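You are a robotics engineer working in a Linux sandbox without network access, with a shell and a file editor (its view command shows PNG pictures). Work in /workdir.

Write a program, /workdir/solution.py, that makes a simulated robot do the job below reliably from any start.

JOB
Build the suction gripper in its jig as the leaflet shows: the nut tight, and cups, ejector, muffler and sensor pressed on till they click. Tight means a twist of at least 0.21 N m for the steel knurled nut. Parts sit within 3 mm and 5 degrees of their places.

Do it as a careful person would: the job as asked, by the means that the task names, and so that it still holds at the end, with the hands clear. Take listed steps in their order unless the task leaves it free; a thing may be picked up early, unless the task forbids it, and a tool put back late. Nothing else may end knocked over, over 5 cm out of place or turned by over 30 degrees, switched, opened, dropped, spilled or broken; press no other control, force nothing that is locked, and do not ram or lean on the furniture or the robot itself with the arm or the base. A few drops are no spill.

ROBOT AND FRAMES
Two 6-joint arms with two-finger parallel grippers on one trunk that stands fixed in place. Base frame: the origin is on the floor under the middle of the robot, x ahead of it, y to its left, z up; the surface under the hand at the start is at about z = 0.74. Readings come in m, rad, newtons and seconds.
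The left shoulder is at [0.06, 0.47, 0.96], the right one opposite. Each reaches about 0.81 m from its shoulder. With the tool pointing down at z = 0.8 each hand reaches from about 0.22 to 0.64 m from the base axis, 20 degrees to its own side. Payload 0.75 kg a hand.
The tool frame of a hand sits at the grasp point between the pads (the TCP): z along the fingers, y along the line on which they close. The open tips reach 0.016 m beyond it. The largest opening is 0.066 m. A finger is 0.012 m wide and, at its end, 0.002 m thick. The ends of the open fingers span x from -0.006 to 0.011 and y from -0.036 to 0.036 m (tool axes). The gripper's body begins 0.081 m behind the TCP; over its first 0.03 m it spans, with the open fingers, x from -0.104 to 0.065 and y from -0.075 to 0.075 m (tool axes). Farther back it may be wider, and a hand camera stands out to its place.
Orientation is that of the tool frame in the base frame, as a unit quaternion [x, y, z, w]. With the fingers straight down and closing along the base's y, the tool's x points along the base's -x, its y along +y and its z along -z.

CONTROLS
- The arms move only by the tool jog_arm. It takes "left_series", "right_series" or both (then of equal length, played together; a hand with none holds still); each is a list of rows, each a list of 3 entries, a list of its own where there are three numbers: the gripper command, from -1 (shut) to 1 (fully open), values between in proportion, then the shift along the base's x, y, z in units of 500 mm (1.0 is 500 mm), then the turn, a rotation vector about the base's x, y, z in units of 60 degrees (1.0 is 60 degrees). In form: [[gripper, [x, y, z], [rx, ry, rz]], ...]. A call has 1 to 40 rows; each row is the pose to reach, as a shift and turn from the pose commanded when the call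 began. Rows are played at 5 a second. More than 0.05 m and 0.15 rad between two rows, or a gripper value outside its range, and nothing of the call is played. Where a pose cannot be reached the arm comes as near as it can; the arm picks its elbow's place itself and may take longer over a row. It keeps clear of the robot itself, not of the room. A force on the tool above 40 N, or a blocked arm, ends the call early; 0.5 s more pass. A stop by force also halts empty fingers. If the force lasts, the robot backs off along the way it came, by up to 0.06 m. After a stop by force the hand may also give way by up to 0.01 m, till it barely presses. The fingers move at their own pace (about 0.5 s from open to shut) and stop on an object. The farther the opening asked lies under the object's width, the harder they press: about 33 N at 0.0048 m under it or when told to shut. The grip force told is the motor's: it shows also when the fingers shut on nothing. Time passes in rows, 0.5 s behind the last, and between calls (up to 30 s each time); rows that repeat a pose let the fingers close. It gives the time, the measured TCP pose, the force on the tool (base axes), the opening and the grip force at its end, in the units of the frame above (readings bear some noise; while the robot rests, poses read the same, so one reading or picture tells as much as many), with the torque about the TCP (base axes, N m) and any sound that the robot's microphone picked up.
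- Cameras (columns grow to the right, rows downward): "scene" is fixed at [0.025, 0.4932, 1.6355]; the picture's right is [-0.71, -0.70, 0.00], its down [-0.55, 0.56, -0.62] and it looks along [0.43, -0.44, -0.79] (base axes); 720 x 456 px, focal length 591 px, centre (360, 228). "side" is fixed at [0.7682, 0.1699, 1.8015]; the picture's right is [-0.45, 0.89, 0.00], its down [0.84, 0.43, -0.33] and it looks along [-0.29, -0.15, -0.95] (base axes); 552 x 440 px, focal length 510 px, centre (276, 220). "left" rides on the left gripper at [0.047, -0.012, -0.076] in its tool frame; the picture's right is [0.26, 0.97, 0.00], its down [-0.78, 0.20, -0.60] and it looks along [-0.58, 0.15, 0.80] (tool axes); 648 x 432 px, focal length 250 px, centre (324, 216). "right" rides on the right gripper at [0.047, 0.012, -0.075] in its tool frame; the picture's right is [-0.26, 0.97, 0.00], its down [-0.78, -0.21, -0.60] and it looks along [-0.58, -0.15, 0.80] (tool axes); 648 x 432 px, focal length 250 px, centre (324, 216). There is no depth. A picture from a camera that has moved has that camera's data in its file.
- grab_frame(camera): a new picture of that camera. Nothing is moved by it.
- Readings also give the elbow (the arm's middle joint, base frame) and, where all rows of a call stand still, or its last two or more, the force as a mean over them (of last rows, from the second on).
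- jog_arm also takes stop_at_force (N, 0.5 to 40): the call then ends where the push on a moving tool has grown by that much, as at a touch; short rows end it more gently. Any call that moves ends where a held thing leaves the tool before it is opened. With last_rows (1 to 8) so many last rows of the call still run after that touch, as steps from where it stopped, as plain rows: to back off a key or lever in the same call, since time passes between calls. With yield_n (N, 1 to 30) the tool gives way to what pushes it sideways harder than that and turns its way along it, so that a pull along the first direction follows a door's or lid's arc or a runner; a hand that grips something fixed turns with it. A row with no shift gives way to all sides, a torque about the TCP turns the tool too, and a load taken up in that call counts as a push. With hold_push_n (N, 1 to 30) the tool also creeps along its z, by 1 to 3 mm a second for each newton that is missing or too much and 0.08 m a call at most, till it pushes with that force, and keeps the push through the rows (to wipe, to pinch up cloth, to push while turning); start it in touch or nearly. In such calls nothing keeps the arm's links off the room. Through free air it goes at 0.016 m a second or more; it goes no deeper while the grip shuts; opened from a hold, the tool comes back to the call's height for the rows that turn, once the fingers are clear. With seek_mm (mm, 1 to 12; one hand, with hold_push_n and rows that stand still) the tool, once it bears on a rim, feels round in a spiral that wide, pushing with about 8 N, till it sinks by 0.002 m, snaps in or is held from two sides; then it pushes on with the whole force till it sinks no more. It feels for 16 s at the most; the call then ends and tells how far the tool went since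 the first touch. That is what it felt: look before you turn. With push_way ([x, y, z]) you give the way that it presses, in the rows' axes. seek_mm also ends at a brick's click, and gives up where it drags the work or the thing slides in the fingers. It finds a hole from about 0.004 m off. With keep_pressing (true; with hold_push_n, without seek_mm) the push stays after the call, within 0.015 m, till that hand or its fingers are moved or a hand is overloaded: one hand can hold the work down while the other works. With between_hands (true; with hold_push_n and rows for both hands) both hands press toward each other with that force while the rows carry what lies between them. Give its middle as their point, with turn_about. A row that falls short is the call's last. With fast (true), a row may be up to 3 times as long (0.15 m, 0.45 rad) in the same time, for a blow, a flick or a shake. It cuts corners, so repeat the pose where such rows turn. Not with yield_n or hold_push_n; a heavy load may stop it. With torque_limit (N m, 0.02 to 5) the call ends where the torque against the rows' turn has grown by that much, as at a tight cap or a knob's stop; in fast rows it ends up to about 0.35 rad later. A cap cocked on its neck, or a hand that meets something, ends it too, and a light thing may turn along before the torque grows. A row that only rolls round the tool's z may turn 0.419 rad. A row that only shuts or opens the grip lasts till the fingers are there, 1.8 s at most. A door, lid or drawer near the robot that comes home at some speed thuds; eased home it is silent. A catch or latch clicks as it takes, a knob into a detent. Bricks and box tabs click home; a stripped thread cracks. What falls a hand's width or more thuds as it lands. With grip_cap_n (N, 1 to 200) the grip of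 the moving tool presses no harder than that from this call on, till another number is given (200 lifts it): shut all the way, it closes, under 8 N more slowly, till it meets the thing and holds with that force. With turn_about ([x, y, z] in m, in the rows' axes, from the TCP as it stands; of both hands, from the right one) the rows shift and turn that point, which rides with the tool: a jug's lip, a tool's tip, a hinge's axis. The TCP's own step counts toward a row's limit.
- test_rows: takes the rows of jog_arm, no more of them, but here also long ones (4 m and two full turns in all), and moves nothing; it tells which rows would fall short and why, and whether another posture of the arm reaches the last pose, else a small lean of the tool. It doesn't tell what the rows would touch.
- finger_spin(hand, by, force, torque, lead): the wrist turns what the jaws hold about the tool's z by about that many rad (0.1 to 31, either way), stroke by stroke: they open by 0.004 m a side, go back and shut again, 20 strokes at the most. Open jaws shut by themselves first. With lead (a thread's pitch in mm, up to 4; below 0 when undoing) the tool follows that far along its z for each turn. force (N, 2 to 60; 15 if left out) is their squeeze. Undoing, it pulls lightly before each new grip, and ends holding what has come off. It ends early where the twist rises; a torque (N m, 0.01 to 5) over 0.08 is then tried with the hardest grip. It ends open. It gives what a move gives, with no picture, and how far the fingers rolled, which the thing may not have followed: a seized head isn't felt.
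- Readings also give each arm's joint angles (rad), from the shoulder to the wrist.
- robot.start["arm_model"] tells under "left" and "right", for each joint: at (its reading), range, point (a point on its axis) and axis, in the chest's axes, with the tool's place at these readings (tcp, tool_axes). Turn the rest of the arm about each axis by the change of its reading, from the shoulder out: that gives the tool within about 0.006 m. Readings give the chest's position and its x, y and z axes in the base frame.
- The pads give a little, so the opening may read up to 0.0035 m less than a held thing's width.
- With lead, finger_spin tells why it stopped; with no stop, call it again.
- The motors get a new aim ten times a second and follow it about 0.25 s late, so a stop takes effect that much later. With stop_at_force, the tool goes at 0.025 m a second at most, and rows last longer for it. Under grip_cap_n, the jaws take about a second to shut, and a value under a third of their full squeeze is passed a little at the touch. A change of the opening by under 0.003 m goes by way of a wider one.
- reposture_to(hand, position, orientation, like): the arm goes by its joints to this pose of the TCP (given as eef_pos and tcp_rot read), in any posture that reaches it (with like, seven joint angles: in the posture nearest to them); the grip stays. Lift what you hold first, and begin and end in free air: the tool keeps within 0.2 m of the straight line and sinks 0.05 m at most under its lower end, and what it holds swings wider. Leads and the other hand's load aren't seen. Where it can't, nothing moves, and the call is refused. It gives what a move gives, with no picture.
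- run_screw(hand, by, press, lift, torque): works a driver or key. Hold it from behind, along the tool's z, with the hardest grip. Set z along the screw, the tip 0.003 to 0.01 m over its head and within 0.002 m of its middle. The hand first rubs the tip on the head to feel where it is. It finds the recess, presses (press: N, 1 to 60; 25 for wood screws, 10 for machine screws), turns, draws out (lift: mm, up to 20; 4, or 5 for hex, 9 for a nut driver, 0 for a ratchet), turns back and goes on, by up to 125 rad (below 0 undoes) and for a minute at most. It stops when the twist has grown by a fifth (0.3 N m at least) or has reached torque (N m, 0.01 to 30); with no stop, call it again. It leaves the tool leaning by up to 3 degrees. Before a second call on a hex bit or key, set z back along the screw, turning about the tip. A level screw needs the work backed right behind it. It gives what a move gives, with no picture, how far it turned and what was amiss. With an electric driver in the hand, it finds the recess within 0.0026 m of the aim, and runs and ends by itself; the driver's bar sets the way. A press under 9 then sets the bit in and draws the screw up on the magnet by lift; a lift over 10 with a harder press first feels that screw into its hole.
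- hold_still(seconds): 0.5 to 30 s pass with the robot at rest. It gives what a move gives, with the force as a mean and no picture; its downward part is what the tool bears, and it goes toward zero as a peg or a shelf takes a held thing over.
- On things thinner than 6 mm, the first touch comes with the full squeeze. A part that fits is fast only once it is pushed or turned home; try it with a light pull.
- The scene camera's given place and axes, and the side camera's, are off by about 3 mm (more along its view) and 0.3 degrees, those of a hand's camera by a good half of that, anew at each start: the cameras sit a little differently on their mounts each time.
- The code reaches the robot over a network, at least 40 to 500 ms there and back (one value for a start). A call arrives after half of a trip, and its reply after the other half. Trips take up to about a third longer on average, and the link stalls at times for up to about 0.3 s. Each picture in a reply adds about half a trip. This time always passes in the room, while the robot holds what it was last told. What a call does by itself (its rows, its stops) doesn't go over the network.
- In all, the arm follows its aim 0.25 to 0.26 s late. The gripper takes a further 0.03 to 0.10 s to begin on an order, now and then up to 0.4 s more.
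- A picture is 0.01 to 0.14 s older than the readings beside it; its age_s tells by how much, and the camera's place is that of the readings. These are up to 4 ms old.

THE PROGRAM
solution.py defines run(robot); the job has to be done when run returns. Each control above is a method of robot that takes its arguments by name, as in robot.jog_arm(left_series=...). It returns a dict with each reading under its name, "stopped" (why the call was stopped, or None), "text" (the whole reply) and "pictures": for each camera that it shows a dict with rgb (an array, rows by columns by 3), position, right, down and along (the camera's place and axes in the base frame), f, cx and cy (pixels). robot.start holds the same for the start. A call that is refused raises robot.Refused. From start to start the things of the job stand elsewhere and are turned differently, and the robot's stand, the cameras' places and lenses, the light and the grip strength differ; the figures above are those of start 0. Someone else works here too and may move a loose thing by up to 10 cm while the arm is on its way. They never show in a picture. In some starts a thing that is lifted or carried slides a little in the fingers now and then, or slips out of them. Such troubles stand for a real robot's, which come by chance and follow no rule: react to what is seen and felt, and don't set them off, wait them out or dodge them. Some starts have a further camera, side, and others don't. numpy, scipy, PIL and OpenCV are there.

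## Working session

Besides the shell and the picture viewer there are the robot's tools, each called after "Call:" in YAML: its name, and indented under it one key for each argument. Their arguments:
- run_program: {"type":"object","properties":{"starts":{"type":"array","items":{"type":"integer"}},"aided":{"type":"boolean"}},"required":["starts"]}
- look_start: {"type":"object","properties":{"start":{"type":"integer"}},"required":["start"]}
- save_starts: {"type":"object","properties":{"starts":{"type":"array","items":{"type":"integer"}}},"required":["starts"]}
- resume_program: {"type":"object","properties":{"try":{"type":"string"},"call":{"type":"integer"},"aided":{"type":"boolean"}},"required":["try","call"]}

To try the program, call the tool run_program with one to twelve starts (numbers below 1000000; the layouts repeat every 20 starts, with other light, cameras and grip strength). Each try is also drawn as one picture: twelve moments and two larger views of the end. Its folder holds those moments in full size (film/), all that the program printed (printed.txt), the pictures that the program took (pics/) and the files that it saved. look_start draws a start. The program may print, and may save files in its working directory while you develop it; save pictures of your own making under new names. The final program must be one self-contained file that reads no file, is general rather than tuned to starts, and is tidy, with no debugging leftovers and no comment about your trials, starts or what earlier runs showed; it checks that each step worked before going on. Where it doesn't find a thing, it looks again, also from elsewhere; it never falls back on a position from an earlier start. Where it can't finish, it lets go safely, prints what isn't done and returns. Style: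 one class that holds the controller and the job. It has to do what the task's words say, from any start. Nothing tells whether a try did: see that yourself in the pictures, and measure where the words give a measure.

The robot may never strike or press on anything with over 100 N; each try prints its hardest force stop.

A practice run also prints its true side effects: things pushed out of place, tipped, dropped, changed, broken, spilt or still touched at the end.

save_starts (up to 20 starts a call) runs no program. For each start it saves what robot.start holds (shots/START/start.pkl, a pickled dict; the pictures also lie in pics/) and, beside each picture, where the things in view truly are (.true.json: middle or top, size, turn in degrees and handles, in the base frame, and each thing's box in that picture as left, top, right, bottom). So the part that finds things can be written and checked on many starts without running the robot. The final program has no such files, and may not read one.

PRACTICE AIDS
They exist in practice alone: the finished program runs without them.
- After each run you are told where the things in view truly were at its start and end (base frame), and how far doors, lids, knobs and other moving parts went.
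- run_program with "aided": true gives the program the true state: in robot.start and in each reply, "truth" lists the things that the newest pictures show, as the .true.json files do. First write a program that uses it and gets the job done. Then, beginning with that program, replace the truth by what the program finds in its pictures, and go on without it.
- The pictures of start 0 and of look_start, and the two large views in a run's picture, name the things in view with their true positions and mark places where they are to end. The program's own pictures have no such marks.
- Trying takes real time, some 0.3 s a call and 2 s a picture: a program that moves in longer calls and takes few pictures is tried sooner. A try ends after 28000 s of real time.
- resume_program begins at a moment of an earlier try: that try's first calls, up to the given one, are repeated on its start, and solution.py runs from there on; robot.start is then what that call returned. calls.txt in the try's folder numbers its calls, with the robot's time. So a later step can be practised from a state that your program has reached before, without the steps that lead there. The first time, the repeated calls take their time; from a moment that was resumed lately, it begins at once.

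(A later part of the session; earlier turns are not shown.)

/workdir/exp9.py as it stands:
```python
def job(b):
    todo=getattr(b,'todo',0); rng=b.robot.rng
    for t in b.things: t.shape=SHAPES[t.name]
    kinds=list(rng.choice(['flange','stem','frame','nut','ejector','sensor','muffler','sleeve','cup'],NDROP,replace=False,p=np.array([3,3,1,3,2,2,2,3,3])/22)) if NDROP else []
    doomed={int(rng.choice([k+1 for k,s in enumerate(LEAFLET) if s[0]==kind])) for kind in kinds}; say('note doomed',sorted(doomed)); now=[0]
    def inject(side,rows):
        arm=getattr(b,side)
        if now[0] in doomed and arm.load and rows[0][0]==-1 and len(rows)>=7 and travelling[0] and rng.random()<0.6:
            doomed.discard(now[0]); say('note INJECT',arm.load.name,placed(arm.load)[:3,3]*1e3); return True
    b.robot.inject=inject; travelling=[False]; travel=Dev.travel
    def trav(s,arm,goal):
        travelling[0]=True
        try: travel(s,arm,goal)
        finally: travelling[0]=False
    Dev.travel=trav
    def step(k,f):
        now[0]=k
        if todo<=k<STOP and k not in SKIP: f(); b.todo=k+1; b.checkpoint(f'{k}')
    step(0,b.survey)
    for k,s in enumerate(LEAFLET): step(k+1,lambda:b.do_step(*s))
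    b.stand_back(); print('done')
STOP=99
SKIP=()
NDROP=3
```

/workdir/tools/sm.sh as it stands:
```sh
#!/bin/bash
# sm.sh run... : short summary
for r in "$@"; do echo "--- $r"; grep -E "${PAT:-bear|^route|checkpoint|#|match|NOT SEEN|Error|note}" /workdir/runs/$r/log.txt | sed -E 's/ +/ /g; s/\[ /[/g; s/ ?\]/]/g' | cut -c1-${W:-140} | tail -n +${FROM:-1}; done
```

Call:
run_program:
  starts: [19,100,101,102,103,105,107,109,112,113,114,116]
  aided: true

```text
start 19: the program ran to its end; ended at 2441 s after 994 calls; force stops 0; side effects: none; picture: runs/031_start19/film.png
truly, at the start (base frame, m): round tool flange middle [0.47, -0.167, 0.767], turned -72.0 degrees; orange gripper frame middle [0.624, -0.195, 0.761], turned -74.0 degrees; steel cup stem middle [0.484, 0.4, 0.779], turned -76.0 degrees; red spring sleeve middle [0.426, 0.385, 0.758], turned -76.0 degrees; steel cup stem middle [0.498, 0.346, 0.779], turned -76.0 degrees; red spring sleeve middle [0.44, 0.332, 0.758], turned -76.0 degrees; steel cup stem middle [0.512, 0.293, 0.779], turned -76.0 degrees; red spring sleeve middle [0.454, 0.278, 0.758], turned -76.0 degrees; steel cup stem middle [0.525, 0.24, 0.779], turned -76.0 degrees; red spring sleeve middle [0.467, 0.225, 0.758], turned -76.0 degrees; blue suction cup middle [0.368, 0.37, 0.764], turned -76.0 degrees; blue suction cup middle [0.382, 0.317, 0.764], turned -76.0 degrees; blue suction cup middle [0.395, 0.263, 0.764], turned -76.0 degrees; blue suction cup middle [0.409, 0.21, 0.764], turned -76.0 degrees; steel knurled nut middle [0.382, -0.116, 0.747], turned -61.0 degrees; black vacuum ejector middle [0.365, -0.287, 0.752], turned -120.0 degrees
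truly, at the end (base frame, m): round tool flange middle [0.535, 0.03, 0.777], turned -1.0 degrees; orange gripper frame middle [0.534, 0.03, 0.791], turned -90.0 degrees; steel cup stem middle [0.487, 0.12, 0.793], turned -100.0 degrees; red spring sleeve middle [0.487, 0.12, 0.802], turned -107.0 degrees; steel cup stem middle [0.583, 0.12, 0.793], turned -87.0 degrees; red spring sleeve middle [0.583, 0.12, 0.802], turned 100.0 degrees; steel cup stem middle [0.504, -0.06, 0.793], turned -80.0 degrees; red spring sleeve middle [0.504, -0.06, 0.802], turned -118.0 degrees; steel cup stem middle [0.566, -0.06, 0.793], turned -124.0 degrees; red spring sleeve middle [0.565, -0.06, 0.802], turned -119.0 degrees; blue suction cup middle [0.487, 0.12, 0.828], turned -105.0 degrees; blue suction cup middle [0.583, 0.12, 0.828], turned -89.0 degrees; blue suction cup middle [0.504, -0.06, 0.828], turned -121.0 degrees; blue suction cup middle [0.566, -0.06, 0.828], turned -121.0 degrees; steel knurled nut middle [0.535, 0.03, 0.799], turned -67.0 degrees; black vacuum ejector middle [0.529, 0.082, 0.806], turned -91.0 degrees
done
calls 994

start 100: the program ran to its end; ended at 2254 s after 1000 calls; force stops 0; side effects: none; picture: runs/031_start100/film.png
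truly, at the start (base frame, m): round tool flange middle [0.415, -0.173, 0.767], turned -69.0 degrees; orange gripper frame middle [0.606, -0.197, 0.761], turned -93.0 degrees; steel cup stem middle [0.594, 0.439, 0.779], turned -90.0 degrees; red spring sleeve middle [0.534, 0.439, 0.758], turned -90.0 degrees; steel cup stem middle [0.595, 0.384, 0.779], turned -90.0 degrees; red spring sleeve middle [0.535, 0.384, 0.758], turned -90.0 degrees; steel cup stem middle [0.595, 0.329, 0.779], turned -90.0 degrees; red spring sleeve middle [0.535, 0.329, 0.758], turned -90.0 degrees; steel cup stem middle [0.596, 0.274, 0.779], turned -90.0 degrees; red spring sleeve middle [0.536, 0.274, 0.758], turned -90.0 degrees; blue suction cup middle [0.474, 0.438, 0.764], turned -90.0 degrees; blue suction cup middle [0.475, 0.383, 0.764], turned -90.0 degrees; blue suction cup middle [0.475, 0.328, 0.764], turned -90.0 degrees; blue suction cup middle [0.476, 0.273, 0.764], turned -90.0 degrees; steel knurled nut middle [0.403, -0.247, 0.747], turned -90.0 degrees; black vacuum ejector middle [0.464, -0.295, 0.752], turned -112.0 degrees
truly, at the end (base frame, m): round tool flange middle [0.535, 0.03, 0.777], turned 0.0 degrees; orange gripper frame middle [0.534, 0.03, 0.791], turned -90.0 degrees; steel cup stem middle [0.487, 0.12, 0.793], turned -133.0 degrees; red spring sleeve middle [0.487, 0.12, 0.802], turned -135.0 degrees; steel cup stem middle [0.583, 0.12, 0.793], turned -107.0 degrees; red spring sleeve middle [0.583, 0.12, 0.802], turned -104.0 degrees; steel cup stem middle [0.504, -0.06, 0.793], turned -65.0 degrees; red spring sleeve middle [0.504, -0.06, 0.802], turned -148.0 degrees; steel cup stem middle [0.566, -0.06, 0.793], turned -148.0 degrees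; red spring sleeve middle [0.566, -0.06, 0.802], turned -132.0 degrees; blue suction cup middle [0.487, 0.12, 0.828], turned -135.0 degrees; blue suction cup middle [0.583, 0.12, 0.828], turned -106.0 degrees; blue suction cup middle [0.504, -0.06, 0.828], turned -157.0 degrees; blue suction cup middle [0.566, -0.06, 0.828], turned -133.0 degrees; steel knurled nut middle [0.535, 0.03, 0.799], turned -9.0 degrees; black vacuum ejector middle [0.528, 0.082, 0.805], turned -91.0 degrees
done
calls 1000

start 101: the program ran to its end; ended at 1865 s after 891 calls; force stops 0; side effects: none; picture: runs/031_start101/film.png
truly, at the start (base frame, m): round tool flange middle [0.401, -0.138, 0.767], turned -86.0 degrees; orange gripper frame middle [0.625, -0.195, 0.761], turned -100.0 degrees; steel cup stem middle [0.563, 0.404, 0.779], turned -91.0 degrees; red spring sleeve middle [0.503, 0.405, 0.758], turned -91.0 degrees; steel cup stem middle [0.561, 0.349, 0.779], turned -91.0 degrees; red spring sleeve middle [0.501, 0.35, 0.758], turned -91.0 degrees; steel cup stem middle [0.56, 0.294, 0.779], turned -91.0 degrees; red spring sleeve middle [0.5, 0.295, 0.758], turned -91.0 degrees; steel cup stem middle [0.558, 0.239, 0.779], turned -91.0 degrees; red spring sleeve middle [0.498, 0.24, 0.758], turned -91.0 degrees; blue suction cup middle [0.443, 0.407, 0.764], turned -91.0 degrees; blue suction cup middle [0.441, 0.352, 0.764], turned -91.0 degrees; blue suction cup middle [0.44, 0.297, 0.764], turned -91.0 degrees; blue suction cup middle [0.439, 0.242, 0.764], turned -91.0 degrees; steel knurled nut middle [0.403, -0.248, 0.747], turned -81.0 degrees; black vacuum ejector middle [0.431, -0.309, 0.752], turned -128.0 degrees
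truly, at the end (base frame, m): round tool flange middle [0.535, 0.03, 0.777], turned -91.0 degrees; orange gripper frame middle [0.535, 0.031, 0.791], turned -90.0 degrees; steel cup stem middle [0.487, 0.12, 0.793], turned -134.0 degrees; red spring sleeve middle [0.487, 0.12, 0.802], turned -134.0 degrees; steel cup stem middle [0.583, 0.12, 0.793], turned -103.0 degrees; red spring sleeve middle [0.583, 0.12, 0.802], turned -99.0 degrees; steel cup stem middle [0.504, -0.06, 0.793], turned -136.0 degrees; red spring sleeve middle [0.504, -0.06, 0.802], turned -151.0 degrees; steel cup stem middle [0.566, -0.06, 0.793], turned 11.0 degrees; red spring sleeve middle [0.566, -0.06, 0.802], turned -119.0 degrees; blue suction cup middle [0.487, 0.12, 0.828], turned -135.0 degrees; blue suction cup middle [0.583, 0.12, 0.828], turned -121.0 degrees; blue suction cup middle [0.504, -0.06, 0.828], turned -134.0 degrees; blue suction cup middle [0.566, -0.06, 0.828], turned -121.0 degrees; steel knurled nut middle [0.535, 0.03, 0.799], turned 11.0 degrees; black vacuum ejector middle [0.529, 0.083, 0.805], turned -91.0 degrees
done
calls 891

start 102: the program ran to its end; ended at 1928 s after 908 calls; force stops 0; side effects: none; picture: runs/031_start102/film.png
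truly, at the start (base frame, m): round tool flange middle [0.398, -0.037, 0.767], turned -101.0 degrees; orange gripper frame middle [0.606, -0.246, 0.761], turned -89.0 degrees; steel cup stem middle [0.631, 0.381, 0.779], turned -119.0 degrees; red spring sleeve middle [0.579, 0.41, 0.758], turned -119.0 degrees; steel cup stem middle [0.604, 0.333, 0.779], turned -119.0 degrees; red spring sleeve middle [0.552, 0.362, 0.758], turned -119.0 degrees; steel cup stem middle [0.577, 0.285, 0.779], turned -119.0 degrees; red spring sleeve middle [0.525, 0.315, 0.758], turned -119.0 degrees; steel cup stem middle [0.55, 0.237, 0.779], turned -119.0 degrees; red spring sleeve middle [0.498, 0.267, 0.758], turned -119.0 degrees; blue suction cup middle [0.527, 0.44, 0.764], turned -119.0 degrees; blue suction cup middle [0.5, 0.392, 0.764], turned -119.0 degrees; blue suction cup middle [0.472, 0.344, 0.764], turned -119.0 degrees; blue suction cup middle [0.445, 0.296, 0.764], turned -119.0 degrees; steel knurled nut middle [0.423, -0.158, 0.747], turned -109.0 degrees; black vacuum ejector middle [0.438, -0.271, 0.752], turned -61.0 degrees
truly, at the end (base frame, m): round tool flange middle [0.535, 0.03, 0.777], turned -91.0 degrees; orange gripper frame middle [0.535, 0.03, 0.791], turned -90.0 degrees; steel cup stem middle [0.487, 0.12, 0.793], turned -149.0 degrees; red spring sleeve middle [0.487, 0.12, 0.802], turned -150.0 degrees; steel cup stem middle [0.583, 0.12, 0.793], turned -136.0 degrees; red spring sleeve middle [0.583, 0.12, 0.802], turned -136.0 degrees; steel cup stem middle [0.504, -0.06, 0.793], turned -165.0 degrees; red spring sleeve middle [0.504, -0.06, 0.802], turned -167.0 degrees; steel cup stem middle [0.566, -0.06, 0.793], turned -149.0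 degrees; red spring sleeve middle [0.566, -0.06, 0.802], turned -174.0 degrees; blue suction cup middle [0.487, 0.12, 0.828], turned -151.0 degrees; blue suction cup middle [0.583, 0.12, 0.828], turned -151.0 degrees; blue suction cup middle [0.504, -0.06, 0.828], turned -163.0 degrees; blue suction cup middle [0.566, -0.06, 0.828], turned -150.0 degrees; steel knurled nut middle [0.535, 0.03, 0.799], turned -87.0 degrees; black vacuum ejector middle [0.529, 0.082, 0.805], turned -90.0 degrees
done
calls 908

start 103: the program ran to its end; ended at 677 s after 149 calls; force stops 0; side effects: none; picture: runs/031_start103/film.png
truly, at the start (base frame, m): round tool flange middle [0.399, -0.139, 0.767], turned -58.0 degrees; orange gripper frame middle [0.63, -0.214, 0.761], turned -75.0 degrees; steel cup stem middle [0.53, 0.381, 0.779], turned -86.0 degrees; red spring sleeve middle [0.471, 0.378, 0.758], turned -86.0 degrees; steel cup stem middle [0.534, 0.327, 0.779], turned -86.0 degrees; red spring sleeve middle [0.474, 0.323, 0.758], turned -86.0 degrees; steel cup stem middle [0.538, 0.272, 0.779], turned -86.0 degrees; red spring sleeve middle [0.478, 0.268, 0.758], turned -86.0 degrees; steel cup stem middle [0.541, 0.217, 0.779], turned -86.0 degrees; red spring sleeve middle [0.481, 0.213, 0.758], turned -86.0 degrees; blue suction cup middle [0.411, 0.374, 0.764], turned -86.0 degrees; blue suction cup middle [0.414, 0.319, 0.764], turned -86.0 degrees; blue suction cup middle [0.418, 0.264, 0.764], turned -86.0 degrees; blue suction cup middle [0.421, 0.209, 0.764], turned -86.0 degrees; steel knurled nut middle [0.489, -0.233, 0.747], turned -94.0 degrees; black vacuum ejector middle [0.378, -0.301, 0.752], turned -67.0 degrees
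truly, at the end (base frame, m): round tool flange middle [0.351, -0.059, 0.76], turned -137.0 degrees; orange gripper frame middle [0.63, -0.214, 0.761], turned -75.0 degrees; steel cup stem middle [0.53, 0.381, 0.779], turned -86.0 degrees; red spring sleeve middle [0.471, 0.378, 0.758], turned -86.0 degrees; steel cup stem middle [0.534, 0.327, 0.779], turned -86.0 degrees; red spring sleeve middle [0.474, 0.323, 0.758], turned -86.0 degrees; steel cup stem middle [0.538, 0.272, 0.779], turned -86.0 degrees; red spring sleeve middle [0.478, 0.268, 0.758], turned -86.0 degrees; steel cup stem middle [0.541, 0.217, 0.779], turned -86.0 degrees; red spring sleeve middle [0.481, 0.213, 0.758], turned -86.0 degrees; blue suction cup middle [0.411, 0.374, 0.764], turned -86.0 degrees; blue suction cup middle [0.414, 0.319, 0.764], turned -86.0 degrees; blue suction cup middle [0.418, 0.264, 0.764], turned -86.0 degrees; blue suction cup middle [0.421, 0.209, 0.764], turned -86.0 degrees; steel knurled nut middle [0.489, -0.233, 0.747], turned -94.0 degrees; black vacuum ejector middle [0.378, -0.301, 0.752], turned -67.0 degrees
d(base)[0], at)
    ~~~~~~~~^^^^^^^^^^^^^^^^^^^^^^^^^^^^^^^
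  File "solution.py", line 1799, in fit
    raise RuntimeError(f"the {part.name} would not go on")
RuntimeError: the flange would not go on

calls 149

start 105: the program ran to its end; ended at 2285 s after 917 calls; force stops 0; side effects: vacuum gauge is still touched; picture: runs/031_start105/film.png
truly, at the start (base frame, m): round tool flange middle [0.374, -0.103, 0.767], turned -92.0 degrees; orange gripper frame middle [0.617, -0.193, 0.761], turned -89.0 degrees; steel cup stem middle [0.55, 0.368, 0.779], turned -96.0 degrees; red spring sleeve middle [0.49, 0.374, 0.758], turned -96.0 degrees; steel cup stem middle [0.545, 0.314, 0.779], turned -96.0 degrees; red spring sleeve middle [0.485, 0.32, 0.758], turned -96.0 degrees; steel cup stem middle [0.539, 0.259, 0.779], turned -96.0 degrees; red spring sleeve middle [0.479, 0.265, 0.758], turned -96.0 degrees; steel cup stem middle [0.534, 0.204, 0.779], turned -96.0 degrees; red spring sleeve middle [0.474, 0.21, 0.758], turned -96.0 degrees; blue suction cup middle [0.431, 0.38, 0.764], turned -96.0 degrees; blue suction cup middle [0.425, 0.326, 0.764], turned -96.0 degrees; blue suction cup middle [0.42, 0.271, 0.764], turned -96.0 degrees; blue suction cup middle [0.414, 0.216, 0.764], turned -96.0 degrees; steel knurled nut middle [0.501, -0.204, 0.747], turned -97.0 degrees; black vacuum ejector middle [0.457, -0.273, 0.752], turned -90.0 degrees
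truly, at the end (base frame, m): round tool flange middle [0.535, 0.03, 0.777], turned -90.0 degrees; orange gripper frame middle [0.535, 0.03, 0.791], turned -89.0 degrees; steel cup stem middle [0.486, 0.12, 0.793], turned -122.0 degrees; red spring sleeve middle [0.49, 0.375, 0.758], turned -96.0 degrees; steel cup stem middle [0.583, 0.12, 0.793], turned -123.0 degrees; red spring sleeve middle [0.485, 0.32, 0.758], turned -96.0 degrees; steel cup stem middle [0.504, -0.06, 0.793], turned -141.0 degrees; red spring sleeve middle [0.479, 0.265, 0.758], turned -96.0 degrees; steel cup stem middle [0.566, -0.06, 0.793], turned -124.0 degrees; red spring sleeve middle [0.473, 0.21, 0.758], turned -96.0 degrees; blue suction cup middle [0.431, 0.381, 0.764], turned -96.0 degrees; blue suction cup middle [0.425, 0.326, 0.764], turned -96.0 degrees; blue suction cup middle [0.419, 0.271, 0.764], turned -96.0 degrees; blue suction cup middle [0.414, 0.217, 0.764], turned -96.0 degrees; steel knurled nut middle [0.535, 0.029, 0.799], turned -155.0 degrees; black vacuum ejector middle [0.528, 0.082, 0.805], turned -90.0 degrees
solution.py:1200: RuntimeWarning: invalid value encountered in arccos
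  cost += (np.arccos(-T[2, 2]) / (40 * DEG)) ** 2
^^^^^^^^^^^^^^^^^^^^^
  File "solution.py", line 1915, in call
    if time.time() - T0 > WALL: raise TimeoutError('wall')
                                ^^^^^^^^^^^^^^^^^^^^^^^^^^
TimeoutError: wall

calls 918

start 107: the program ran to its end; ended at 2086 s after 989 calls; force stops 0; side effects: none; picture: runs/031_start107/film.png
truly, at the start (base frame, m): round tool flange middle [0.42, -0.123, 0.767], turned -57.0 degrees; orange gripper frame middle [0.622, -0.192, 0.761], turned -95.0 degrees; steel cup stem middle [0.556, 0.423, 0.779], turned -69.0 degrees; red spring sleeve middle [0.499, 0.401, 0.758], turned -69.0 degrees; steel cup stem middle [0.575, 0.371, 0.779], turned -69.0 degrees; red spring sleeve middle [0.519, 0.35, 0.758], turned -69.0 degrees; steel cup stem middle [0.594, 0.32, 0.779], turned -69.0 degrees; red spring sleeve middle [0.538, 0.298, 0.758], turned -69.0 degrees; steel cup stem middle [0.614, 0.268, 0.779], turned -69.0 degrees; red spring sleeve middle [0.558, 0.247, 0.758], turned -69.0 degrees; blue suction cup middle [0.443, 0.38, 0.764], turned -69.0 degrees; blue suction cup middle [0.463, 0.329, 0.764], turned -69.0 degrees; blue suction cup middle [0.482, 0.277, 0.764], turned -69.0 degrees; blue suction cup middle [0.502, 0.226, 0.764], turned -69.0 degrees; steel knurled nut middle [0.458, -0.21, 0.747], turned -91.0 degrees; black vacuum ejector middle [0.381, -0.23, 0.752], turned -83.0 degrees
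truly, at the end (base frame, m): round tool flange middle [0.535, 0.03, 0.777], turned 0.0 degrees; orange gripper frame middle [0.534, 0.03, 0.791], turned -90.0 degrees; steel cup stem middle [0.487, 0.12, 0.793], turned -104.0 degrees; red spring sleeve middle [0.487, 0.12, 0.802], turned -104.0 degrees; steel cup stem middle [0.583, 0.12, 0.793], turned -180.0 degrees; red spring sleeve middle [0.583, 0.12, 0.802], turned -90.0 degrees; steel cup stem middle [0.504, -0.06, 0.793], turned -136.0 degrees; red spring sleeve middle [0.503, -0.06, 0.802], turned -119.0 degrees; steel cup stem middle [0.566, -0.06, 0.793], turned -137.0 degrees; red spring sleeve middle [0.565, -0.06, 0.802], turned -117.0 degrees; blue suction cup middle [0.487, 0.12, 0.828], turned -105.0 degrees; blue suction cup middle [0.583, 0.12, 0.828], turned -76.0 degrees; blue suction cup middle [0.504, -0.06, 0.828], turned -121.0 degrees; blue suction cup middle [0.566, -0.06, 0.828], turned -120.0 degrees; steel knurled nut middle [0.535, 0.03, 0.799], turned -16.0 degrees; black vacuum ejector middle [0.528, 0.083, 0.804], turned -90.0 degrees
done
calls 989

start 109: the program ran to its end; ended at 2050 s after 932 calls; force stops 0; side effects: none; picture: runs/031_start109/film.png
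truly, at the start (base frame, m): round tool flange middle [0.401, -0.111, 0.767], turned -86.0 degrees; orange gripper frame middle [0.645, -0.187, 0.761], turned -84.0 degrees; steel cup stem middle [0.623, 0.379, 0.779], turned -120.0 degrees; red spring sleeve middle [0.57, 0.409, 0.758], turned -120.0 degrees; steel cup stem middle [0.595, 0.331, 0.779], turned -120.0 degrees; red spring sleeve middle [0.543, 0.361, 0.758], turned -120.0 degrees; steel cup stem middle [0.568, 0.284, 0.779], turned -120.0 degrees; red spring sleeve middle [0.516, 0.314, 0.758], turned -120.0 degrees; steel cup stem middle [0.54, 0.236, 0.779], turned -120.0 degrees; red spring sleeve middle [0.488, 0.266, 0.758], turned -120.0 degrees; blue suction cup middle [0.518, 0.439, 0.764], turned -120.0 degrees; blue suction cup middle [0.491, 0.391, 0.764], turned -120.0 degrees; blue suction cup middle [0.464, 0.343, 0.764], turned -120.0 degrees; blue suction cup middle [0.436, 0.296, 0.764], turned -120.0 degrees; steel knurled nut middle [0.47, -0.142, 0.747], turned -95.0 degrees; black vacuum ejector middle [0.491, -0.294, 0.752], turned -89.0 degrees
truly, at the end (base frame, m): round tool flange middle [0.535, 0.03, 0.777], turned -90.0 degrees; orange gripper frame middle [0.535, 0.03, 0.791], turned -90.0 degrees; steel cup stem middle [0.487, 0.121, 0.793], turned -146.0 degrees; red spring sleeve middle [0.487, 0.121, 0.802], turned -150.0 degrees; steel cup stem middle [0.583, 0.121, 0.793], turned -135.0 degrees; red spring sleeve middle [0.582, 0.121, 0.802], turned -134.0 degrees; steel cup stem middle [0.504, -0.06, 0.793], turned -179.0 degrees; red spring sleeve middle [0.504, -0.06, 0.802], turned 180.0 degrees; steel cup stem middle [0.566, -0.06, 0.793], turned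 -169.0 degrees; red spring sleeve middle [0.566, -0.06, 0.802], turned -165.0 degrees; blue suction cup middle [0.487, 0.121, 0.828], turned -158.0 degrees; blue suction cup middle [0.583, 0.121, 0.828], turned -135.0 degrees; blue suction cup middle [0.504, -0.06, 0.828], turned 179.0 degrees; blue suction cup middle [0.566, -0.06, 0.828], turned -165.0 degrees; steel knurled nut middle [0.535, 0.03, 0.799], turned -179.0 degrees; black vacuum ejector middle [0.529, 0.082, 0.806], turned -90.0 degrees
done
calls 932

start 112: the program ran to its end; ended at 1981 s after 930 calls; force stops 0; side effects: none; picture: runs/031_start112/film.png
truly, at the start (base frame, m): round tool flange middle [0.482, -0.16, 0.767], turned -104.0 degrees; orange gripper frame middle [0.594, -0.211, 0.761], turned -90.0 degrees; steel cup stem middle [0.615, 0.451, 0.779], turned -80.0 degrees; red spring sleeve middle [0.556, 0.441, 0.758], turned -80.0 degrees; steel cup stem middle [0.624, 0.397, 0.779], turned -80.0 degrees; red spring sleeve middle [0.565, 0.387, 0.758], turned -80.0 degrees; steel cup stem middle [0.634, 0.343, 0.779], turned -80.0 degrees; red spring sleeve middle [0.575, 0.333, 0.758], turned -80.0 degrees; steel cup stem middle [0.643, 0.289, 0.779], turned -80.0 degrees; red spring sleeve middle [0.584, 0.278, 0.758], turned -80.0 degrees; blue suction cup middle [0.497, 0.431, 0.764], turned -80.0 degrees; blue suction cup middle [0.506, 0.376, 0.764], turned -80.0 degrees; blue suction cup middle [0.516, 0.322, 0.764], turned -80.0 degrees; blue suction cup middle [0.525, 0.268, 0.764], turned -80.0 degrees; steel knurled nut middle [0.402, -0.146, 0.747], turned -114.0 degrees; black vacuum ejector middle [0.459, -0.229, 0.752], turned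 -87.0 degrees
truly, at the end (base frame, m): round tool flange middle [0.535, 0.03, 0.777], turned 0.0 degrees; orange gripper frame middle [0.535, 0.031, 0.791], turned -90.0 degrees; steel cup stem middle [0.487, 0.12, 0.793], turned -122.0 degrees; red spring sleeve middle [0.487, 0.12, 0.802], turned -105.0 degrees; steel cup stem middle [0.583, 0.12, 0.793], turned -102.0 degrees; red spring sleeve middle [0.583, 0.12, 0.802], turned -104.0 degrees; steel cup stem middle [0.504, -0.06, 0.793], turned -123.0 degrees; red spring sleeve middle [0.505, -0.06, 0.802], turned -130.0 degrees; steel cup stem middle [0.566, -0.06, 0.793], turned -123.0 degrees; red spring sleeve middle [0.566, -0.06, 0.802], turned -136.0 degrees; blue suction cup middle [0.487, 0.12, 0.828], turned 144.0 degrees; blue suction cup middle [0.583, 0.12, 0.828], turned -105.0 degrees; blue suction cup middle [0.504, -0.06, 0.828], turned -118.0 degrees; blue suction cup middle [0.566, -0.06, 0.828], turned -118.0 degrees; steel knurled nut middle [0.535, 0.03, 0.799], turned -116.0 degrees; black vacuum ejector middle [0.529, 0.083, 0.805], turned -90.0 degrees
done
calls 930

start 113: the program ran to its end; ended at 2565 s after 1005 calls; force stops 0; side effects: none; picture: runs/031_start113/film.png
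truly, at the start (base frame, m): round tool flange middle [0.352, -0.017, 0.767], turned -84.0 degrees; orange gripper frame middle [0.632, -0.178, 0.761], turned -77.0 degrees; steel cup stem middle [0.572, 0.434, 0.779], turned -60.0 degrees; red spring sleeve middle [0.52, 0.404, 0.758], turned -60.0 degrees; steel cup stem middle [0.599, 0.386, 0.779], turned -60.0 degrees; red spring sleeve middle [0.547, 0.356, 0.758], turned -60.0 degrees; steel cup stem middle [0.627, 0.339, 0.779], turned -60.0 degrees; red spring sleeve middle [0.575, 0.309, 0.758], turned -60.0 degrees; steel cup stem middle [0.654, 0.291, 0.779], turned -60.0 degrees; red spring sleeve middle [0.602, 0.261, 0.758], turned -60.0 degrees; blue suction cup middle [0.468, 0.374, 0.764], turned -60.0 degrees; blue suction cup middle [0.495, 0.326, 0.764], turned -60.0 degrees; blue suction cup middle [0.523, 0.279, 0.764], turned -60.0 degrees; blue suction cup middle [0.55, 0.231, 0.764], turned -60.0 degrees; steel knurled nut middle [0.51, -0.206, 0.747], turned -92.0 degrees; black vacuum ejector middle [0.36, -0.192, 0.752], turned -99.0 degrees
truly, at the end (base frame, m): round tool flange middle [0.535, 0.03, 0.777], turned -91.0 degrees; orange gripper frame middle [0.534, 0.03, 0.791], turned -90.0 degrees; steel cup stem middle [0.487, 0.12, 0.793], turned -104.0 degrees; red spring sleeve middle [0.486, 0.12, 0.802], turned -75.0 degrees; steel cup stem middle [0.583, 0.12, 0.793], turned -80.0 degrees; red spring sleeve middle [0.582, 0.121, 0.802], turned -64.0 degrees; steel cup stem middle [0.504, -0.06, 0.793], turned -124.0 degrees; red spring sleeve middle [0.504, -0.06, 0.802], turned -119.0 degrees; steel cup stem middle [0.566, -0.06, 0.793], turned -132.0 degrees;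 red spring sleeve middle [0.565, -0.06, 0.802], turned -119.0 degrees; blue suction cup middle [0.487, 0.12, 0.828], turned -91.0 degrees; blue suction cup middle [0.583, 0.12, 0.828], turned -90.0 degrees; blue suction cup middle [0.504, -0.06, 0.828], turned -119.0 degrees; blue suction cup middle [0.566, -0.06, 0.828], turned -107.0 degrees; steel knurled nut middle [0.535, 0.03, 0.799], turned -172.0 degrees; black vacuum ejector middle [0.528, 0.082, 0.804], turned -90.0 degrees
done
calls 1005

start 114: the program ran to its end; ended at 2485 s after 1000 calls; force stops 0; side effects: none; picture: runs/031_start114/film.png
truly, at the start (base frame, m): round tool flange middle [0.487, -0.164, 0.767], turned -86.0 degrees; orange gripper frame middle [0.619, -0.215, 0.761], turned -75.0 degrees; steel cup stem middle [0.45, 0.375, 0.779], turned -68.0 degrees; red spring sleeve middle [0.395, 0.353, 0.758], turned -68.0 degrees; steel cup stem middle [0.471, 0.324, 0.779], turned -68.0 degrees; red spring sleeve middle [0.415, 0.302, 0.758], turned -68.0 degrees; steel cup stem middle [0.491, 0.273, 0.779], turned -68.0 degrees; red spring sleeve middle [0.436, 0.251, 0.758], turned -68.0 degrees; steel cup stem middle [0.512, 0.222, 0.779], turned -68.0 degrees; red spring sleeve middle [0.456, 0.2, 0.758], turned -68.0 degrees; blue suction cup middle [0.339, 0.331, 0.764], turned -68.0 degrees; blue suction cup middle [0.359, 0.28, 0.764], turned -68.0 degrees; blue suction cup middle [0.38, 0.229, 0.764], turned -68.0 degrees; blue suction cup middle [0.401, 0.178, 0.764], turned -68.0 degrees; steel knurled nut middle [0.385, -0.231, 0.747], turned -91.0 degrees; black vacuum ejector middle [0.386, -0.284, 0.752], turned -71.0 degrees
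truly, at the end (base frame, m): round tool flange middle [0.535, 0.03, 0.777], turned 90.0 degrees; orange gripper frame middle [0.535, 0.03, 0.791], turned -90.0 degrees; steel cup stem middle [0.487, 0.12, 0.793], turned -102.0 degrees; red spring sleeve middle [0.487, 0.12, 0.802], turned -89.0 degrees; steel cup stem middle [0.583, 0.12, 0.793], turned -95.0 degrees; red spring sleeve middle [0.583, 0.12, 0.802], turned -74.0 degrees; steel cup stem middle [0.504, -0.06, 0.793], turned -102.0 degrees; red spring sleeve middle [0.504, -0.06, 0.802], turned -104.0 degrees; steel cup stem middle [0.566, -0.06, 0.793], turned -102.0 degrees; red spring sleeve middle [0.566, -0.06, 0.802], turned -103.0 degrees; blue suction cup middle [0.487, 0.12, 0.828], turned -91.0 degrees; blue suction cup middle [0.583, 0.12, 0.828], turned -76.0 degrees; blue suction cup middle [0.504, -0.06, 0.828], turned -105.0 degrees; blue suction cup middle [0.566, -0.06, 0.828], turned -105.0 degrees; steel knurled nut middle [0.535, 0.03, 0.799], turned -99.0 degrees; black vacuum ejector middle [0.528, 0.083, 0.804], turned -90.0 degrees
done
calls 1000

start 116: the program ran to its end; ended at 1906 s after 904 calls; force stops 0; side effects: none; picture: runs/031_start116/film.png
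truly, at the start (base frame, m): round tool flange middle [0.488, -0.16, 0.767], turned -56.0 degrees; orange gripper frame middle [0.653, -0.212, 0.761], turned -91.0 degrees; steel cup stem middle [0.53, 0.435, 0.779], turned -61.0 degrees; red spring sleeve middle [0.477, 0.406, 0.758], turned -61.0 degrees; steel cup stem middle [0.556, 0.387, 0.779], turned -61.0 degrees; red spring sleeve middle [0.504, 0.358, 0.758], turned -61.0 degrees; steel cup stem middle [0.583, 0.339, 0.779], turned -61.0 degrees; red spring sleeve middle [0.53, 0.31, 0.758], turned -61.0 degrees; steel cup stem middle [0.61, 0.291, 0.779], turned -61.0 degrees; red spring sleeve middle [0.557, 0.262, 0.758], turned -61.0 degrees; blue suction cup middle [0.425, 0.377, 0.764], turned -61.0 degrees; blue suction cup middle [0.451, 0.329, 0.764], turned -61.0 degrees; blue suction cup middle [0.478, 0.281, 0.764], turned -61.0 degrees; blue suction cup middle [0.505, 0.233, 0.764], turned -61.0 degrees; steel knurled nut middle [0.542, -0.278, 0.747], turned -67.0 degrees; black vacuum ejector middle [0.471, -0.273, 0.752], turned -65.0 degrees
truly, at the end (base frame, m): round tool flange middle [0.535, 0.03, 0.777], turned 0.0 degrees; orange gripper frame middle [0.535, 0.03, 0.791], turned -90.0 degrees; steel cup stem middle [0.487, 0.12, 0.793], turned -100.0 degrees; red spring sleeve middle [0.487, 0.12, 0.802], turned -107.0 degrees; steel cup stem middle [0.583, 0.121, 0.793], turned -84.0 degrees; red spring sleeve middle [0.583, 0.12, 0.802], turned -75.0 degrees; steel cup stem middle [0.504, -0.06, 0.793], turned -125.0 degrees; red spring sleeve middle [0.504, -0.06, 0.802], turned -120.0 degrees; steel cup stem middle [0.566, -0.06, 0.793], turned -101.0 degrees; red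 spring sleeve middle [0.566, -0.06, 0.802], turned -121.0 degrees; blue suction cup middle [0.487, 0.12, 0.828], turned -90.0 degrees; blue suction cup middle [0.583, 0.121, 0.828], turned -77.0 degrees; blue suction cup middle [0.504, -0.06, 0.828], turned -123.0 degrees; blue suction cup middle [0.566, -0.06, 0.828], turned -104.0 degrees; steel knurled nut middle [0.535, 0.03, 0.799], turned 6.0 degrees; black vacuum ejector middle [0.529, 0.083, 0.804], turned -90.0 degrees
done
calls 904
```

```bash
cd /workdir; PAT='note (doomed|INJECT|find_again|found|identify|pick|put_aside|twist)|Error|note insert .* (False|tries [2-9])|note release .* False|REFUSED' W=200 bash tools/sm.sh 031_start103 031_start105 | head -120
```

```text
--- 031_start103
note doomed [1, 5, 6]
note INJECT flange [402.95 -144.42 765.5]
note find_again flange call 49 RuntimeError: the flange slipped out of the fingers true [353.82 -65.3 760.] yaw -47.0 tilt 127 d [-109.79 -38.61 -136.96]
58 note identify flange near [348.92 -64.17 757.74] 0.59 (array([375.31, -66.64, 776.51]), 127)
note found [375.31 -66.64 776.51] lean 127 true [353.82 -65.3 760.] yaw -47.0 tilt 127 d [0.09 -0.53 -0.39]
note find_again flange call 58 RuntimeError: no hand can bring the flange to its place true [353.82 -65.3 760.] yaw -47.0 tilt 127 d [0.09 -0.53 -0.39]
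65 note identify flange near [348.77 -64.28 757.43] 0.58 (array([375.37, -66.75, 776.54]), 127)
note found [375.37 -66.75 776.54] lean 127 true [353.82 -65.3 760.] yaw -47.0 tilt 127 d [0.05 -0.43 -0.43]
note find_again flange call 65 RuntimeError: no hand can bring the flange to its place true [353.82 -65.3 760.] yaw -47.0 tilt 127 d [0.05 -0.43 -0.43]
72 note identify flange near [348.86 -64.6 757.44] 0.58 (array([376.21, -66.64, 776.74]), 126)
note found [376.21 -66.64 776.74] lean 126 true [353.82 -65.3 760.] yaw -47.0 tilt 127 d [-0.76 -0.55 -0.69]
note find_again flange call 72 RuntimeError: no hand can bring the flange to its place true [353.82 -65.3 760.] yaw -47.0 tilt 127 d [-0.76 -0.55 -0.69]
79 note identify flange near [348.83 -64.52 757.44] 0.57 (array([375.47, -66.66, 776.46]), 127)
note found [375.47 -66.66 776.46] lean 127 true [353.82 -65.3 760.] yaw -47.0 tilt 127 d [-0.04 -0.55 -0.38]
note find_again flange call 79 RuntimeError: no hand can bring the flange to its place true [353.82 -65.3 760.] yaw -47.0 tilt 127 d [-0.04 -0.55 -0.38]
86 note identify flange near [348.96 -64.55 757.44] 0.57 (array([376.41, -66.59, 776.84]), 126)
note found [376.41 -66.59 776.84] lean 126 true [353.82 -65.3 760.] yaw -47.0 tilt 127 d [-0.96 -0.66 -0.8]
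note find_again flange call 86 RuntimeError: no hand can bring the flange to its place true [353.82 -65.3 760.] yaw -47.0 tilt 127 d [-0.96 -0.66 -0.8]
93 note identify flange near [349.04 -64.39 757.42] 0.57 (array([375.44, -66.81, 776.65]), 127)
note found [375.44 -66.81 776.65] lean 127 true [353.82 -65.3 760.] yaw -47.0 tilt 127 d [-0.04 -0.41 -0.54]
note find_again flange call 93 RuntimeError: no hand can bring the flange to its place true [353.82 -65.3 760.] yaw -47.0 tilt 127 d [-0.04 -0.41 -0.54]
100 note identify flange near [349.01 -64.33 757.44] 0.57 (array([376.49, -66.72, 776.93]), 127)
note found [376.49 -66.72 776.93] lean 127 true [353.82 -65.3 760.] yaw -47.0 tilt 127 d [-1.09 -0.51 -0.8]
note find_again flange call 100 RuntimeError: no hand can bring the flange to its place true [353.82 -65.3 760.] yaw -47.0 tilt 127 d [-1.09 -0.51 -0.8]
107 note identify flange near [349.23 -64.14 757.75] 0.59 (array([376.41, -66.75, 776.9]), 127)
note found [376.41 -66.75 776.9] lean 127 true [353.82 -65.3 760.] yaw -47.0 tilt 127 d [-0.99 -0.42 -0.81]
note find_again flange call 107 RuntimeError: no hand can bring the flange to its place true [353.82 -65.3 760.] yaw -47.0 tilt 127 d [-0.99 -0.42 -0.81]
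114 note identify flange near [348.97 -64.37 757.44] 0.58 (array([375.43, -66.83, 776.7]), 127)
note found [375.43 -66.83 776.7] lean 127 true [353.82 -65.3 760.] yaw -47.0 tilt 127 d [-0.01 -0.31 -0.6]
note find_again flange call 114 RuntimeError: no hand can bring the flange to its place true [353.82 -65.3 760.] yaw -47.0 tilt 127 d [-0.01 -0.31 -0.6]
121 note identify flange near [349.05 -64.49 757.44] 0.58 (array([375.35, -66.91, 776.75]), 127)
note found [375.35 -66.91 776.75] lean 127 true [353.82 -65.3 760.] yaw -47.0 tilt 127 d [0.07 -0.22 -0.65]
note find_again flange call 121 RuntimeError: no hand can bring the flange to its place true [353.82 -65.3 760.] yaw -47.0 tilt 127 d [0.07 -0.22 -0.65]
128 note identify flange near [349.1 -64.45 757.44] 0.59 (array([376.46, -66.75, 776.95]), 127)
note found [376.46 -66.75 776.95] lean 127 true [353.82 -65.3 760.] yaw -47.0 tilt 127 d [-1.05 -0.44 -0.84]
note find_again flange call 128 RuntimeError: no hand can bring the flange to its place true [353.82 -65.3 760.] yaw -47.0 tilt 127 d [-1.05 -0.44 -0.84]
135 note identify flange near [349.14 -64.46 757.44] 0.59 (array([376.53, -66.85, 776.98]), 127)
note found [376.53 -66.85 776.98] lean 127 true [353.82 -65.3 760.] yaw -47.0 tilt 127 d [-1.1 -0.36 -0.9]
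note find_again flange call 135 RuntimeError: no hand can bring the flange to its place true [353.82 -65.3 760.] yaw -47.0 tilt 127 d [-1.1 -0.36 -0.9]
142 note identify flange near [349.28 -64.23 757.75] 0.58 (array([375.51, -66.84, 776.64]), 127)
note found [375.51 -66.84 776.64] lean 127 true [353.82 -65.3 760.] yaw -47.0 tilt 127 d [-0.11 -0.42 -0.54]
note find_again flange call 142 RuntimeError: no hand can bring the flange to its place true [353.82 -65.3 760.] yaw -47.0 tilt 127 d [-0.11 -0.42 -0.54]
149 note identify flange near [349.1 -64.34 757.42] 0.58 (array([376.55, -66.93, 777.04]), 127)
note found [376.55 -66.93 777.04] lean 127 true [353.82 -65.3 760.] yaw -47.0 tilt 127 d [-1.16 -0.27 -0.91]
 raise RuntimeError(f"the {part.name} would not go on")
RuntimeError: the flange would not go on
--- 031_start105
note doomed [4, 9, 16]
note find_again flange call 63 RuntimeError: the flange slipped out of the fingers true [399.93 -68.92 767.] yaw 11.0 tilt 0 d [-54.01 -77.3 -144.74]
72 note identify flange near [400.27 -69.49 771.5] 0.78 (array([399.84, -68.48, 739.86]), 0)
note found [399.84 -68.48 739.86] lean 0 true [399.93 -68.92 767.] yaw 11.0 tilt 0 d [0.12 -0.43 0.14]
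note insert flange left False tries 4 end [2. 0.6 17.9] lean 2.4 call 124
note put_aside flange call 124
note pick nut False lean 0 call 357
note find_again nut call 357 RuntimeError: the nut was not where it should be true [481.71 -134.09 747.] yaw -11.0 tilt 0 d [1.05 78.44 -0.57]
364 note identify nut near [481.93 -133.3 747.5] 0.72 (array([481.22, -135.24, 739.87]), 0)
note found [481.22 -135.24 739.87] lean 0 true [481.71 -134.09 747.] yaw -11.0 tilt 0 d [0.48 1.16 -0.37]
note twist 0.52 height -0.1 call 542
note INJECT sensor [378.77 -0.71 761.37]
note find_again sensor call 624 RuntimeError: the sensor slipped out of the fingers 
633 note identify sensor near [376.51 -3.03 752.1] 0.71 (array([375.87, -2.96, 764.18]), 180)
note found [375.87 -2.96 764.18] lean 180 
note pick sensor False lean 180 call 637
note find_again sensor call 637 RuntimeError: the sensor was not where it should be 
644 note identify sensor near [376.61 -3. 752.1] 0.7 (array([376.61, -2.82, 764.26]), 180)
note found [376.61 -2.82 764.26] lean 180 
note pick sensor True lean 180 call 658
note find_again sensor call 668 NoneType: None 
676 note identify sensor near [351.64 128.88 757.85] 0.69 (array([350.44, 141.37, 757.91]), 90)
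note found [350.44 141.37 757.91] lean 90 
note pick sensor True lean 90 call 688
note insert sensor right False tries 8 end [1.4 -0.5 17.8] lean 1.0 call 767
note put_aside sensor call 767
note insert sensor right False tries 8 end [-1. -6.3 13.6] lean 2.4 call 853
note put_aside sensor call 853
 if time.time() - T0 > WALL: raise TimeoutError('wall')
TimeoutError: wall
```

```bash
cd /workdir; PAT='note (doomed|INJECT|find_again|found|identify|pick|put_aside|twist)|Error|note insert .* (False|tries [2-9])|note release .* False|REFUSED|^end' W=130 bash tools/sm.sh 031_start19 031_start100 031_start101 031_start102 031_start107
```

```text
--- 031_start19
note doomed [3, 7, 13]
note insert stem right True tries 2 end [-1. 0.2 0.4] lean 0.7 call 127
note INJECT stem [377.79 3.11 797.69]
note find_again stem call 149 RuntimeError: the stem slipped out of the fingers true [348.65 36.79 747.] yaw -51.0 tilt 96 d [-30.
157 note identify stem near [348.5 37.66 747.64] 0.72 (array([369.79, 11.75, 746.12]), 95)
note found [369.79 11.75 746.12] lean 95 true [348.65 36.79 747.] yaw -51.0 tilt 96 d [-1. 1.63 3.66]
note pick stem True lean 95 call 167
note find_again stem call 175 NoneType: None true [381.77 -1.1 748.] yaw -4.0 tilt 90 d [0.53 -0.78 0.98]
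182 note identify stem near [381.97 -0.94 747.63] 0.74 (array([412.7 , -2.75, 748.52]), 92)
note found [412.7 -2.75 748.52] lean 92 true [381.77 -1.1 748.] yaw -4.0 tilt 90 d [-0.01 -0.44 0.49]
note pick stem True lean 92 call 193
note pick nut False lean 0 call 315
note find_again nut call 315 RuntimeError: the nut was not where it should be true [377.95 -56.11 747.] yaw 27.0 tilt 0 d [-4.55 6
323 note identify nut near [377.71 -55.18 747.5] 0.67 (array([377.71, -55.42, 740.03]), 0)
note found [377.71 -55.42 740.03] lean 0 true [377.95 -56.11 747.] yaw 27.0 tilt 0 d [0.23 -0.7 -0.53]
note INJECT nut [376.97 -52.66 773.14]
note find_again nut call 336 RuntimeError: the nut slipped out of the fingers true [424.87 -31.96 747.] yaw 31.0 tilt 0 d [-78.7 -
345 note identify nut near [424.16 -32.23 747.49] 0.65 (array([424.31, -31.89, 740.03]), 0)
note found [424.31 -31.89 740.03] lean 0 true [424.87 -31.96 747.] yaw 31.0 tilt 0 d [0.55 -0.08 -0.53]
note twist 0.47 height 0.0 call 521
note INJECT sleeve [435.6 330.51 770.56]
note find_again sleeve call 771 RuntimeError: the sleeve slipped out of the fingers true [565.16 190.48 749.] yaw -74.0 tilt 90 d 
779 note identify sleeve near [564.12 190.12 748.85] 0.77 (array([567.79, 179.38, 747.3]), 93)
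note found [567.79 179.38 747.3] lean 93 true [565.16 190.48 749.] yaw -74.0 tilt 90 d [-0.12 1.44 2.25]
note pick sleeve True lean 93 call 789
end 994 cpu 444
--- 031_start100
note doomed [3, 13, 16]
note pick stem False lean 0 call 138
note find_again stem call 138 RuntimeError: the stem was not where it should be true [596.11 336.94 779.] yaw 1.0 tilt 0 d [-0.36 
note found [596.4 336.13 747.68] lean 0 true [596.11 336.94 779.] yaw 1.0 tilt 0 d [-0.4 0.83 0.32]
note pick stem False lean 0 call 154
note find_again stem call 154 RuntimeError: the stem was not where it should be true [597.11 338.94 779.] yaw 1.0 tilt 0 d [0.43 2
note found [597.13 338.08 747.72] lean 0 true [597.11 338.94 779.] yaw 1.0 tilt 0 d [-0.16 0.89 0.28]
note INJECT stem [376.09 4.72 798.64]
note find_again stem call 174 RuntimeError: the stem slipped out of the fingers true [353.39 -36.6 748.] yaw 237.0 tilt 90 d [-23.
183 note identify stem near [353.74 -36.16 747.64] 0.69 (array([369.8 , -9.73, 748.56]), 92)
note found [369.8 -9.73 748.56] lean 92 true [353.39 -36.6 748.] yaw 237.0 tilt 90 d [0.18 -0.7 0.5]
note pick stem True lean 92 call 195
note find_again stem call 203 NoneType: None true [361.18 -142.61 748.] yaw -32.0 tilt 90 d [1.44 -0.85 0.36]
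210 note identify stem near [510.31 -64.33 793.] 0.41 (array([540.44, -78.37, 747.6]), 7)
216 note identify stem near [729.66 -218.51 771.] 0.5 (array([720.53, -216.39, 742.04]), 20)
224 note identify stem near [361. -142.93 747.65] 0.6 (array([334.69, -126.02, 748.57]), 92)
note found [334.69 -126.02 748.57] lean 92 true [361.18 -142.61 748.] yaw -32.0 tilt 90 d [-0.33 -1.07 0.52]
note pick stem True lean 92 call 237
note twist 0.55 height 0.1 call 542
note insert sleeve right True tries 2 end [-1.5 0.3 -0.1] lean 0.9 call 779
note INJECT cup [478. 342.81 828.49]
note find_again cup call 895 RuntimeError: the cup slipped out of the fingers true [468.79 171.18 756.] yaw -22.0 tilt 0 d [40.48 
903 note identify cup near [469.51 171.31 756.05] 0.76 (array([468.66, 171.07, 740.24]), 0)
note found [468.66 171.07 740.24] lean 0 true [468.79 171.18 756.] yaw -22.0 tilt 0 d [0.15 0.1 -0.24]
end 1000 cpu 404
--- 031_start101
note doomed [1, 2, 15]
note INJECT flange [470.21 37.16 899.84]
note find_again flange call 52 RuntimeError: the flange slipped out of the fingers true [470.56 36.2 777.] yaw 16.0 tilt 0 d [-1.7
61 note identify flange near [470.45 36.45 781.61] 0.76 (array([470.15, 36.51, 749.89]), 0)
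note found [470.15 36.51 749.89] lean 0 true [470.56 36.2 777.] yaw 16.0 tilt 0 d [0.4 -0.34 0.11]
note INJECT stem [562.68 236.37 799.14]
note find_again stem call 107 RuntimeError: the stem slipped out of the fingers true [386.09 62.94 748.] yaw -84.0 tilt 90 d [9.53
115 note identify stem near [386.84 63.26 747.62] 0.59 (array([388.72, 32.89, 748.7]), 92)
note found [388.72 32.89 748.7] lean 92 true [386.09 62.94 748.] yaw -84.0 tilt 90 d [-0.34 -0.84 0.33]
note pick stem True lean 92 call 126
note twist 0.56 height -0.1 call 479
note INJECT cup [444.02 242.32 783.97]
note find_again cup call 747 RuntimeError: the cup slipped out of the fingers true [442.77 241.82 764.] yaw 0.0 tilt 0 d [2.92 78.
755 note identify cup near [443.08 242.64 764.64] 0.83 (array([442.67, 242.51, 748.77]), 0)
note found [442.67 242.51 748.77] lean 0 true [442.77 241.82 764.] yaw 0.0 tilt 0 d [0.12 -0.68 -0.77]
end 891 cpu 283
--- 031_start102
note doomed [7, 8, 15]
note INJECT nut [414.64 -164.53 763.2]
note find_again nut call 268 RuntimeError: the nut slipped out of the fingers true [415.87 -165.07 747.] yaw -19.0 tilt 0 d [1.4 0
276 note identify nut near [415.19 -164.48 747.5] 0.68 (array([414.78, -164.43, 739.97]), 0)
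note found [414.78 -164.43 739.97] lean 0 true [415.87 -165.07 747.] yaw -19.0 tilt 0 d [1.08 -0.64 -0.47]
note twist 0.64 height -0.1 call 457
note INJECT ejector [379.34 2.6 803.63]
note find_again ejector call 492 RuntimeError: the ejector slipped out of the fingers true [409.59 12.29 752.] yaw 2.0 tilt 0 d [-
500 note identify ejector near [409.05 13.48 752.55] 0.89 (array([415.03, 13.5 , 739.93]), 0)
note found [415.03 13.5 739.93] lean 0 true [409.59 12.29 752.] yaw 2.0 tilt 0 d [0.58 -1.24 -0.42]
end 908 cpu 274
--- 031_start107
note doomed [4, 6, 7]
note INJECT stem [565.8 369.98 784.45]
note find_again stem call 184 RuntimeError: the stem slipped out of the fingers true [576.78 324.07 759.] yaw 91.0 tilt 84 d [-9.8
192 note identify stem near [719.23 175.14 771.01] 0.56 (array([715.45, 172.21, 743.75]), 23)
note found [715.45 172.21 743.75] lean 23 true [576.78 324.07 759.] yaw 91.0 tilt 84 d [-150.88 152.39 -13.25]
note find_again stem call 192 RuntimeError: no hand can bring the stem to its place true [576.78 324.07 759.] yaw 91.0 tilt 84 d [
199 note identify stem near [719.76 174.35 771.] 0.49 (array([721.34, 171.89, 739.94]), 0)
205 note identify stem near [593.65 124.29 793.] 0.4 (array([586.64, 148.84, 747.21]), 21)
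211 note identify stem near [578.44 326.07 756.29] 0.75 (array([568.6 , 354.09, 755.62]), 84)
note found [568.6 354.09 755.62] lean 84 true [576.78 324.07 759.] yaw 91.0 tilt 84 d [0.34 -0.24 -0.11]
note pick stem True lean 84 call 221
note find_again stem call 231 NoneType: None true [359.82 140.18 748.] yaw 59.0 tilt 90 d [-0.12 -0.85 -3.28]
238 note identify stem near [359.82 140.57 747.64] 0.66 (array([376.18, 166.1 , 745.64]), 88)
note found [376.18 166.1 745.64] lean 88 true [359.82 140.18 748.] yaw 59.0 tilt 90 d [-0.53 0.72 1.38]
note pick stem True lean 88 call 252
note insert stem left True tries 2 end [0. -0. 2.9] lean 0.4 call 298
note INJECT frame [627.98 -191.26 776.15]
note find_again frame call 343 RuntimeError: the frame slipped out of the fingers true [629.27 -190.89 761.] yaw -5.0 tilt 0 d [-2
351 note identify frame near [631.14 -190.83 757.59] 0.74 (array([629.29, -191.57, 753.33]), 0)
note found [629.29 -191.57 753.33] lean 0 true [629.27 -190.89 761.] yaw -5.0 tilt 0 d [-0.02 0.66 0.17]
note INJECT nut [461.37 -214.73 762.38]
note find_again nut call 393 RuntimeError: the nut slipped out of the fingers true [461.78 -215.63 747.] yaw -1.0 tilt 0 d [0.92 -
401 note identify nut near [460.76 -215.46 747.5] 0.71 (array([460.89, -215.24, 740.04]), 0)
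note found [460.89 -215.24 740.04] lean 0 true [461.78 -215.63 747.] yaw -1.0 tilt 0 d [0.88 -0.4 -0.54]
note twist 0.45 height 0.2 call 586
end 989 cpu 326
```

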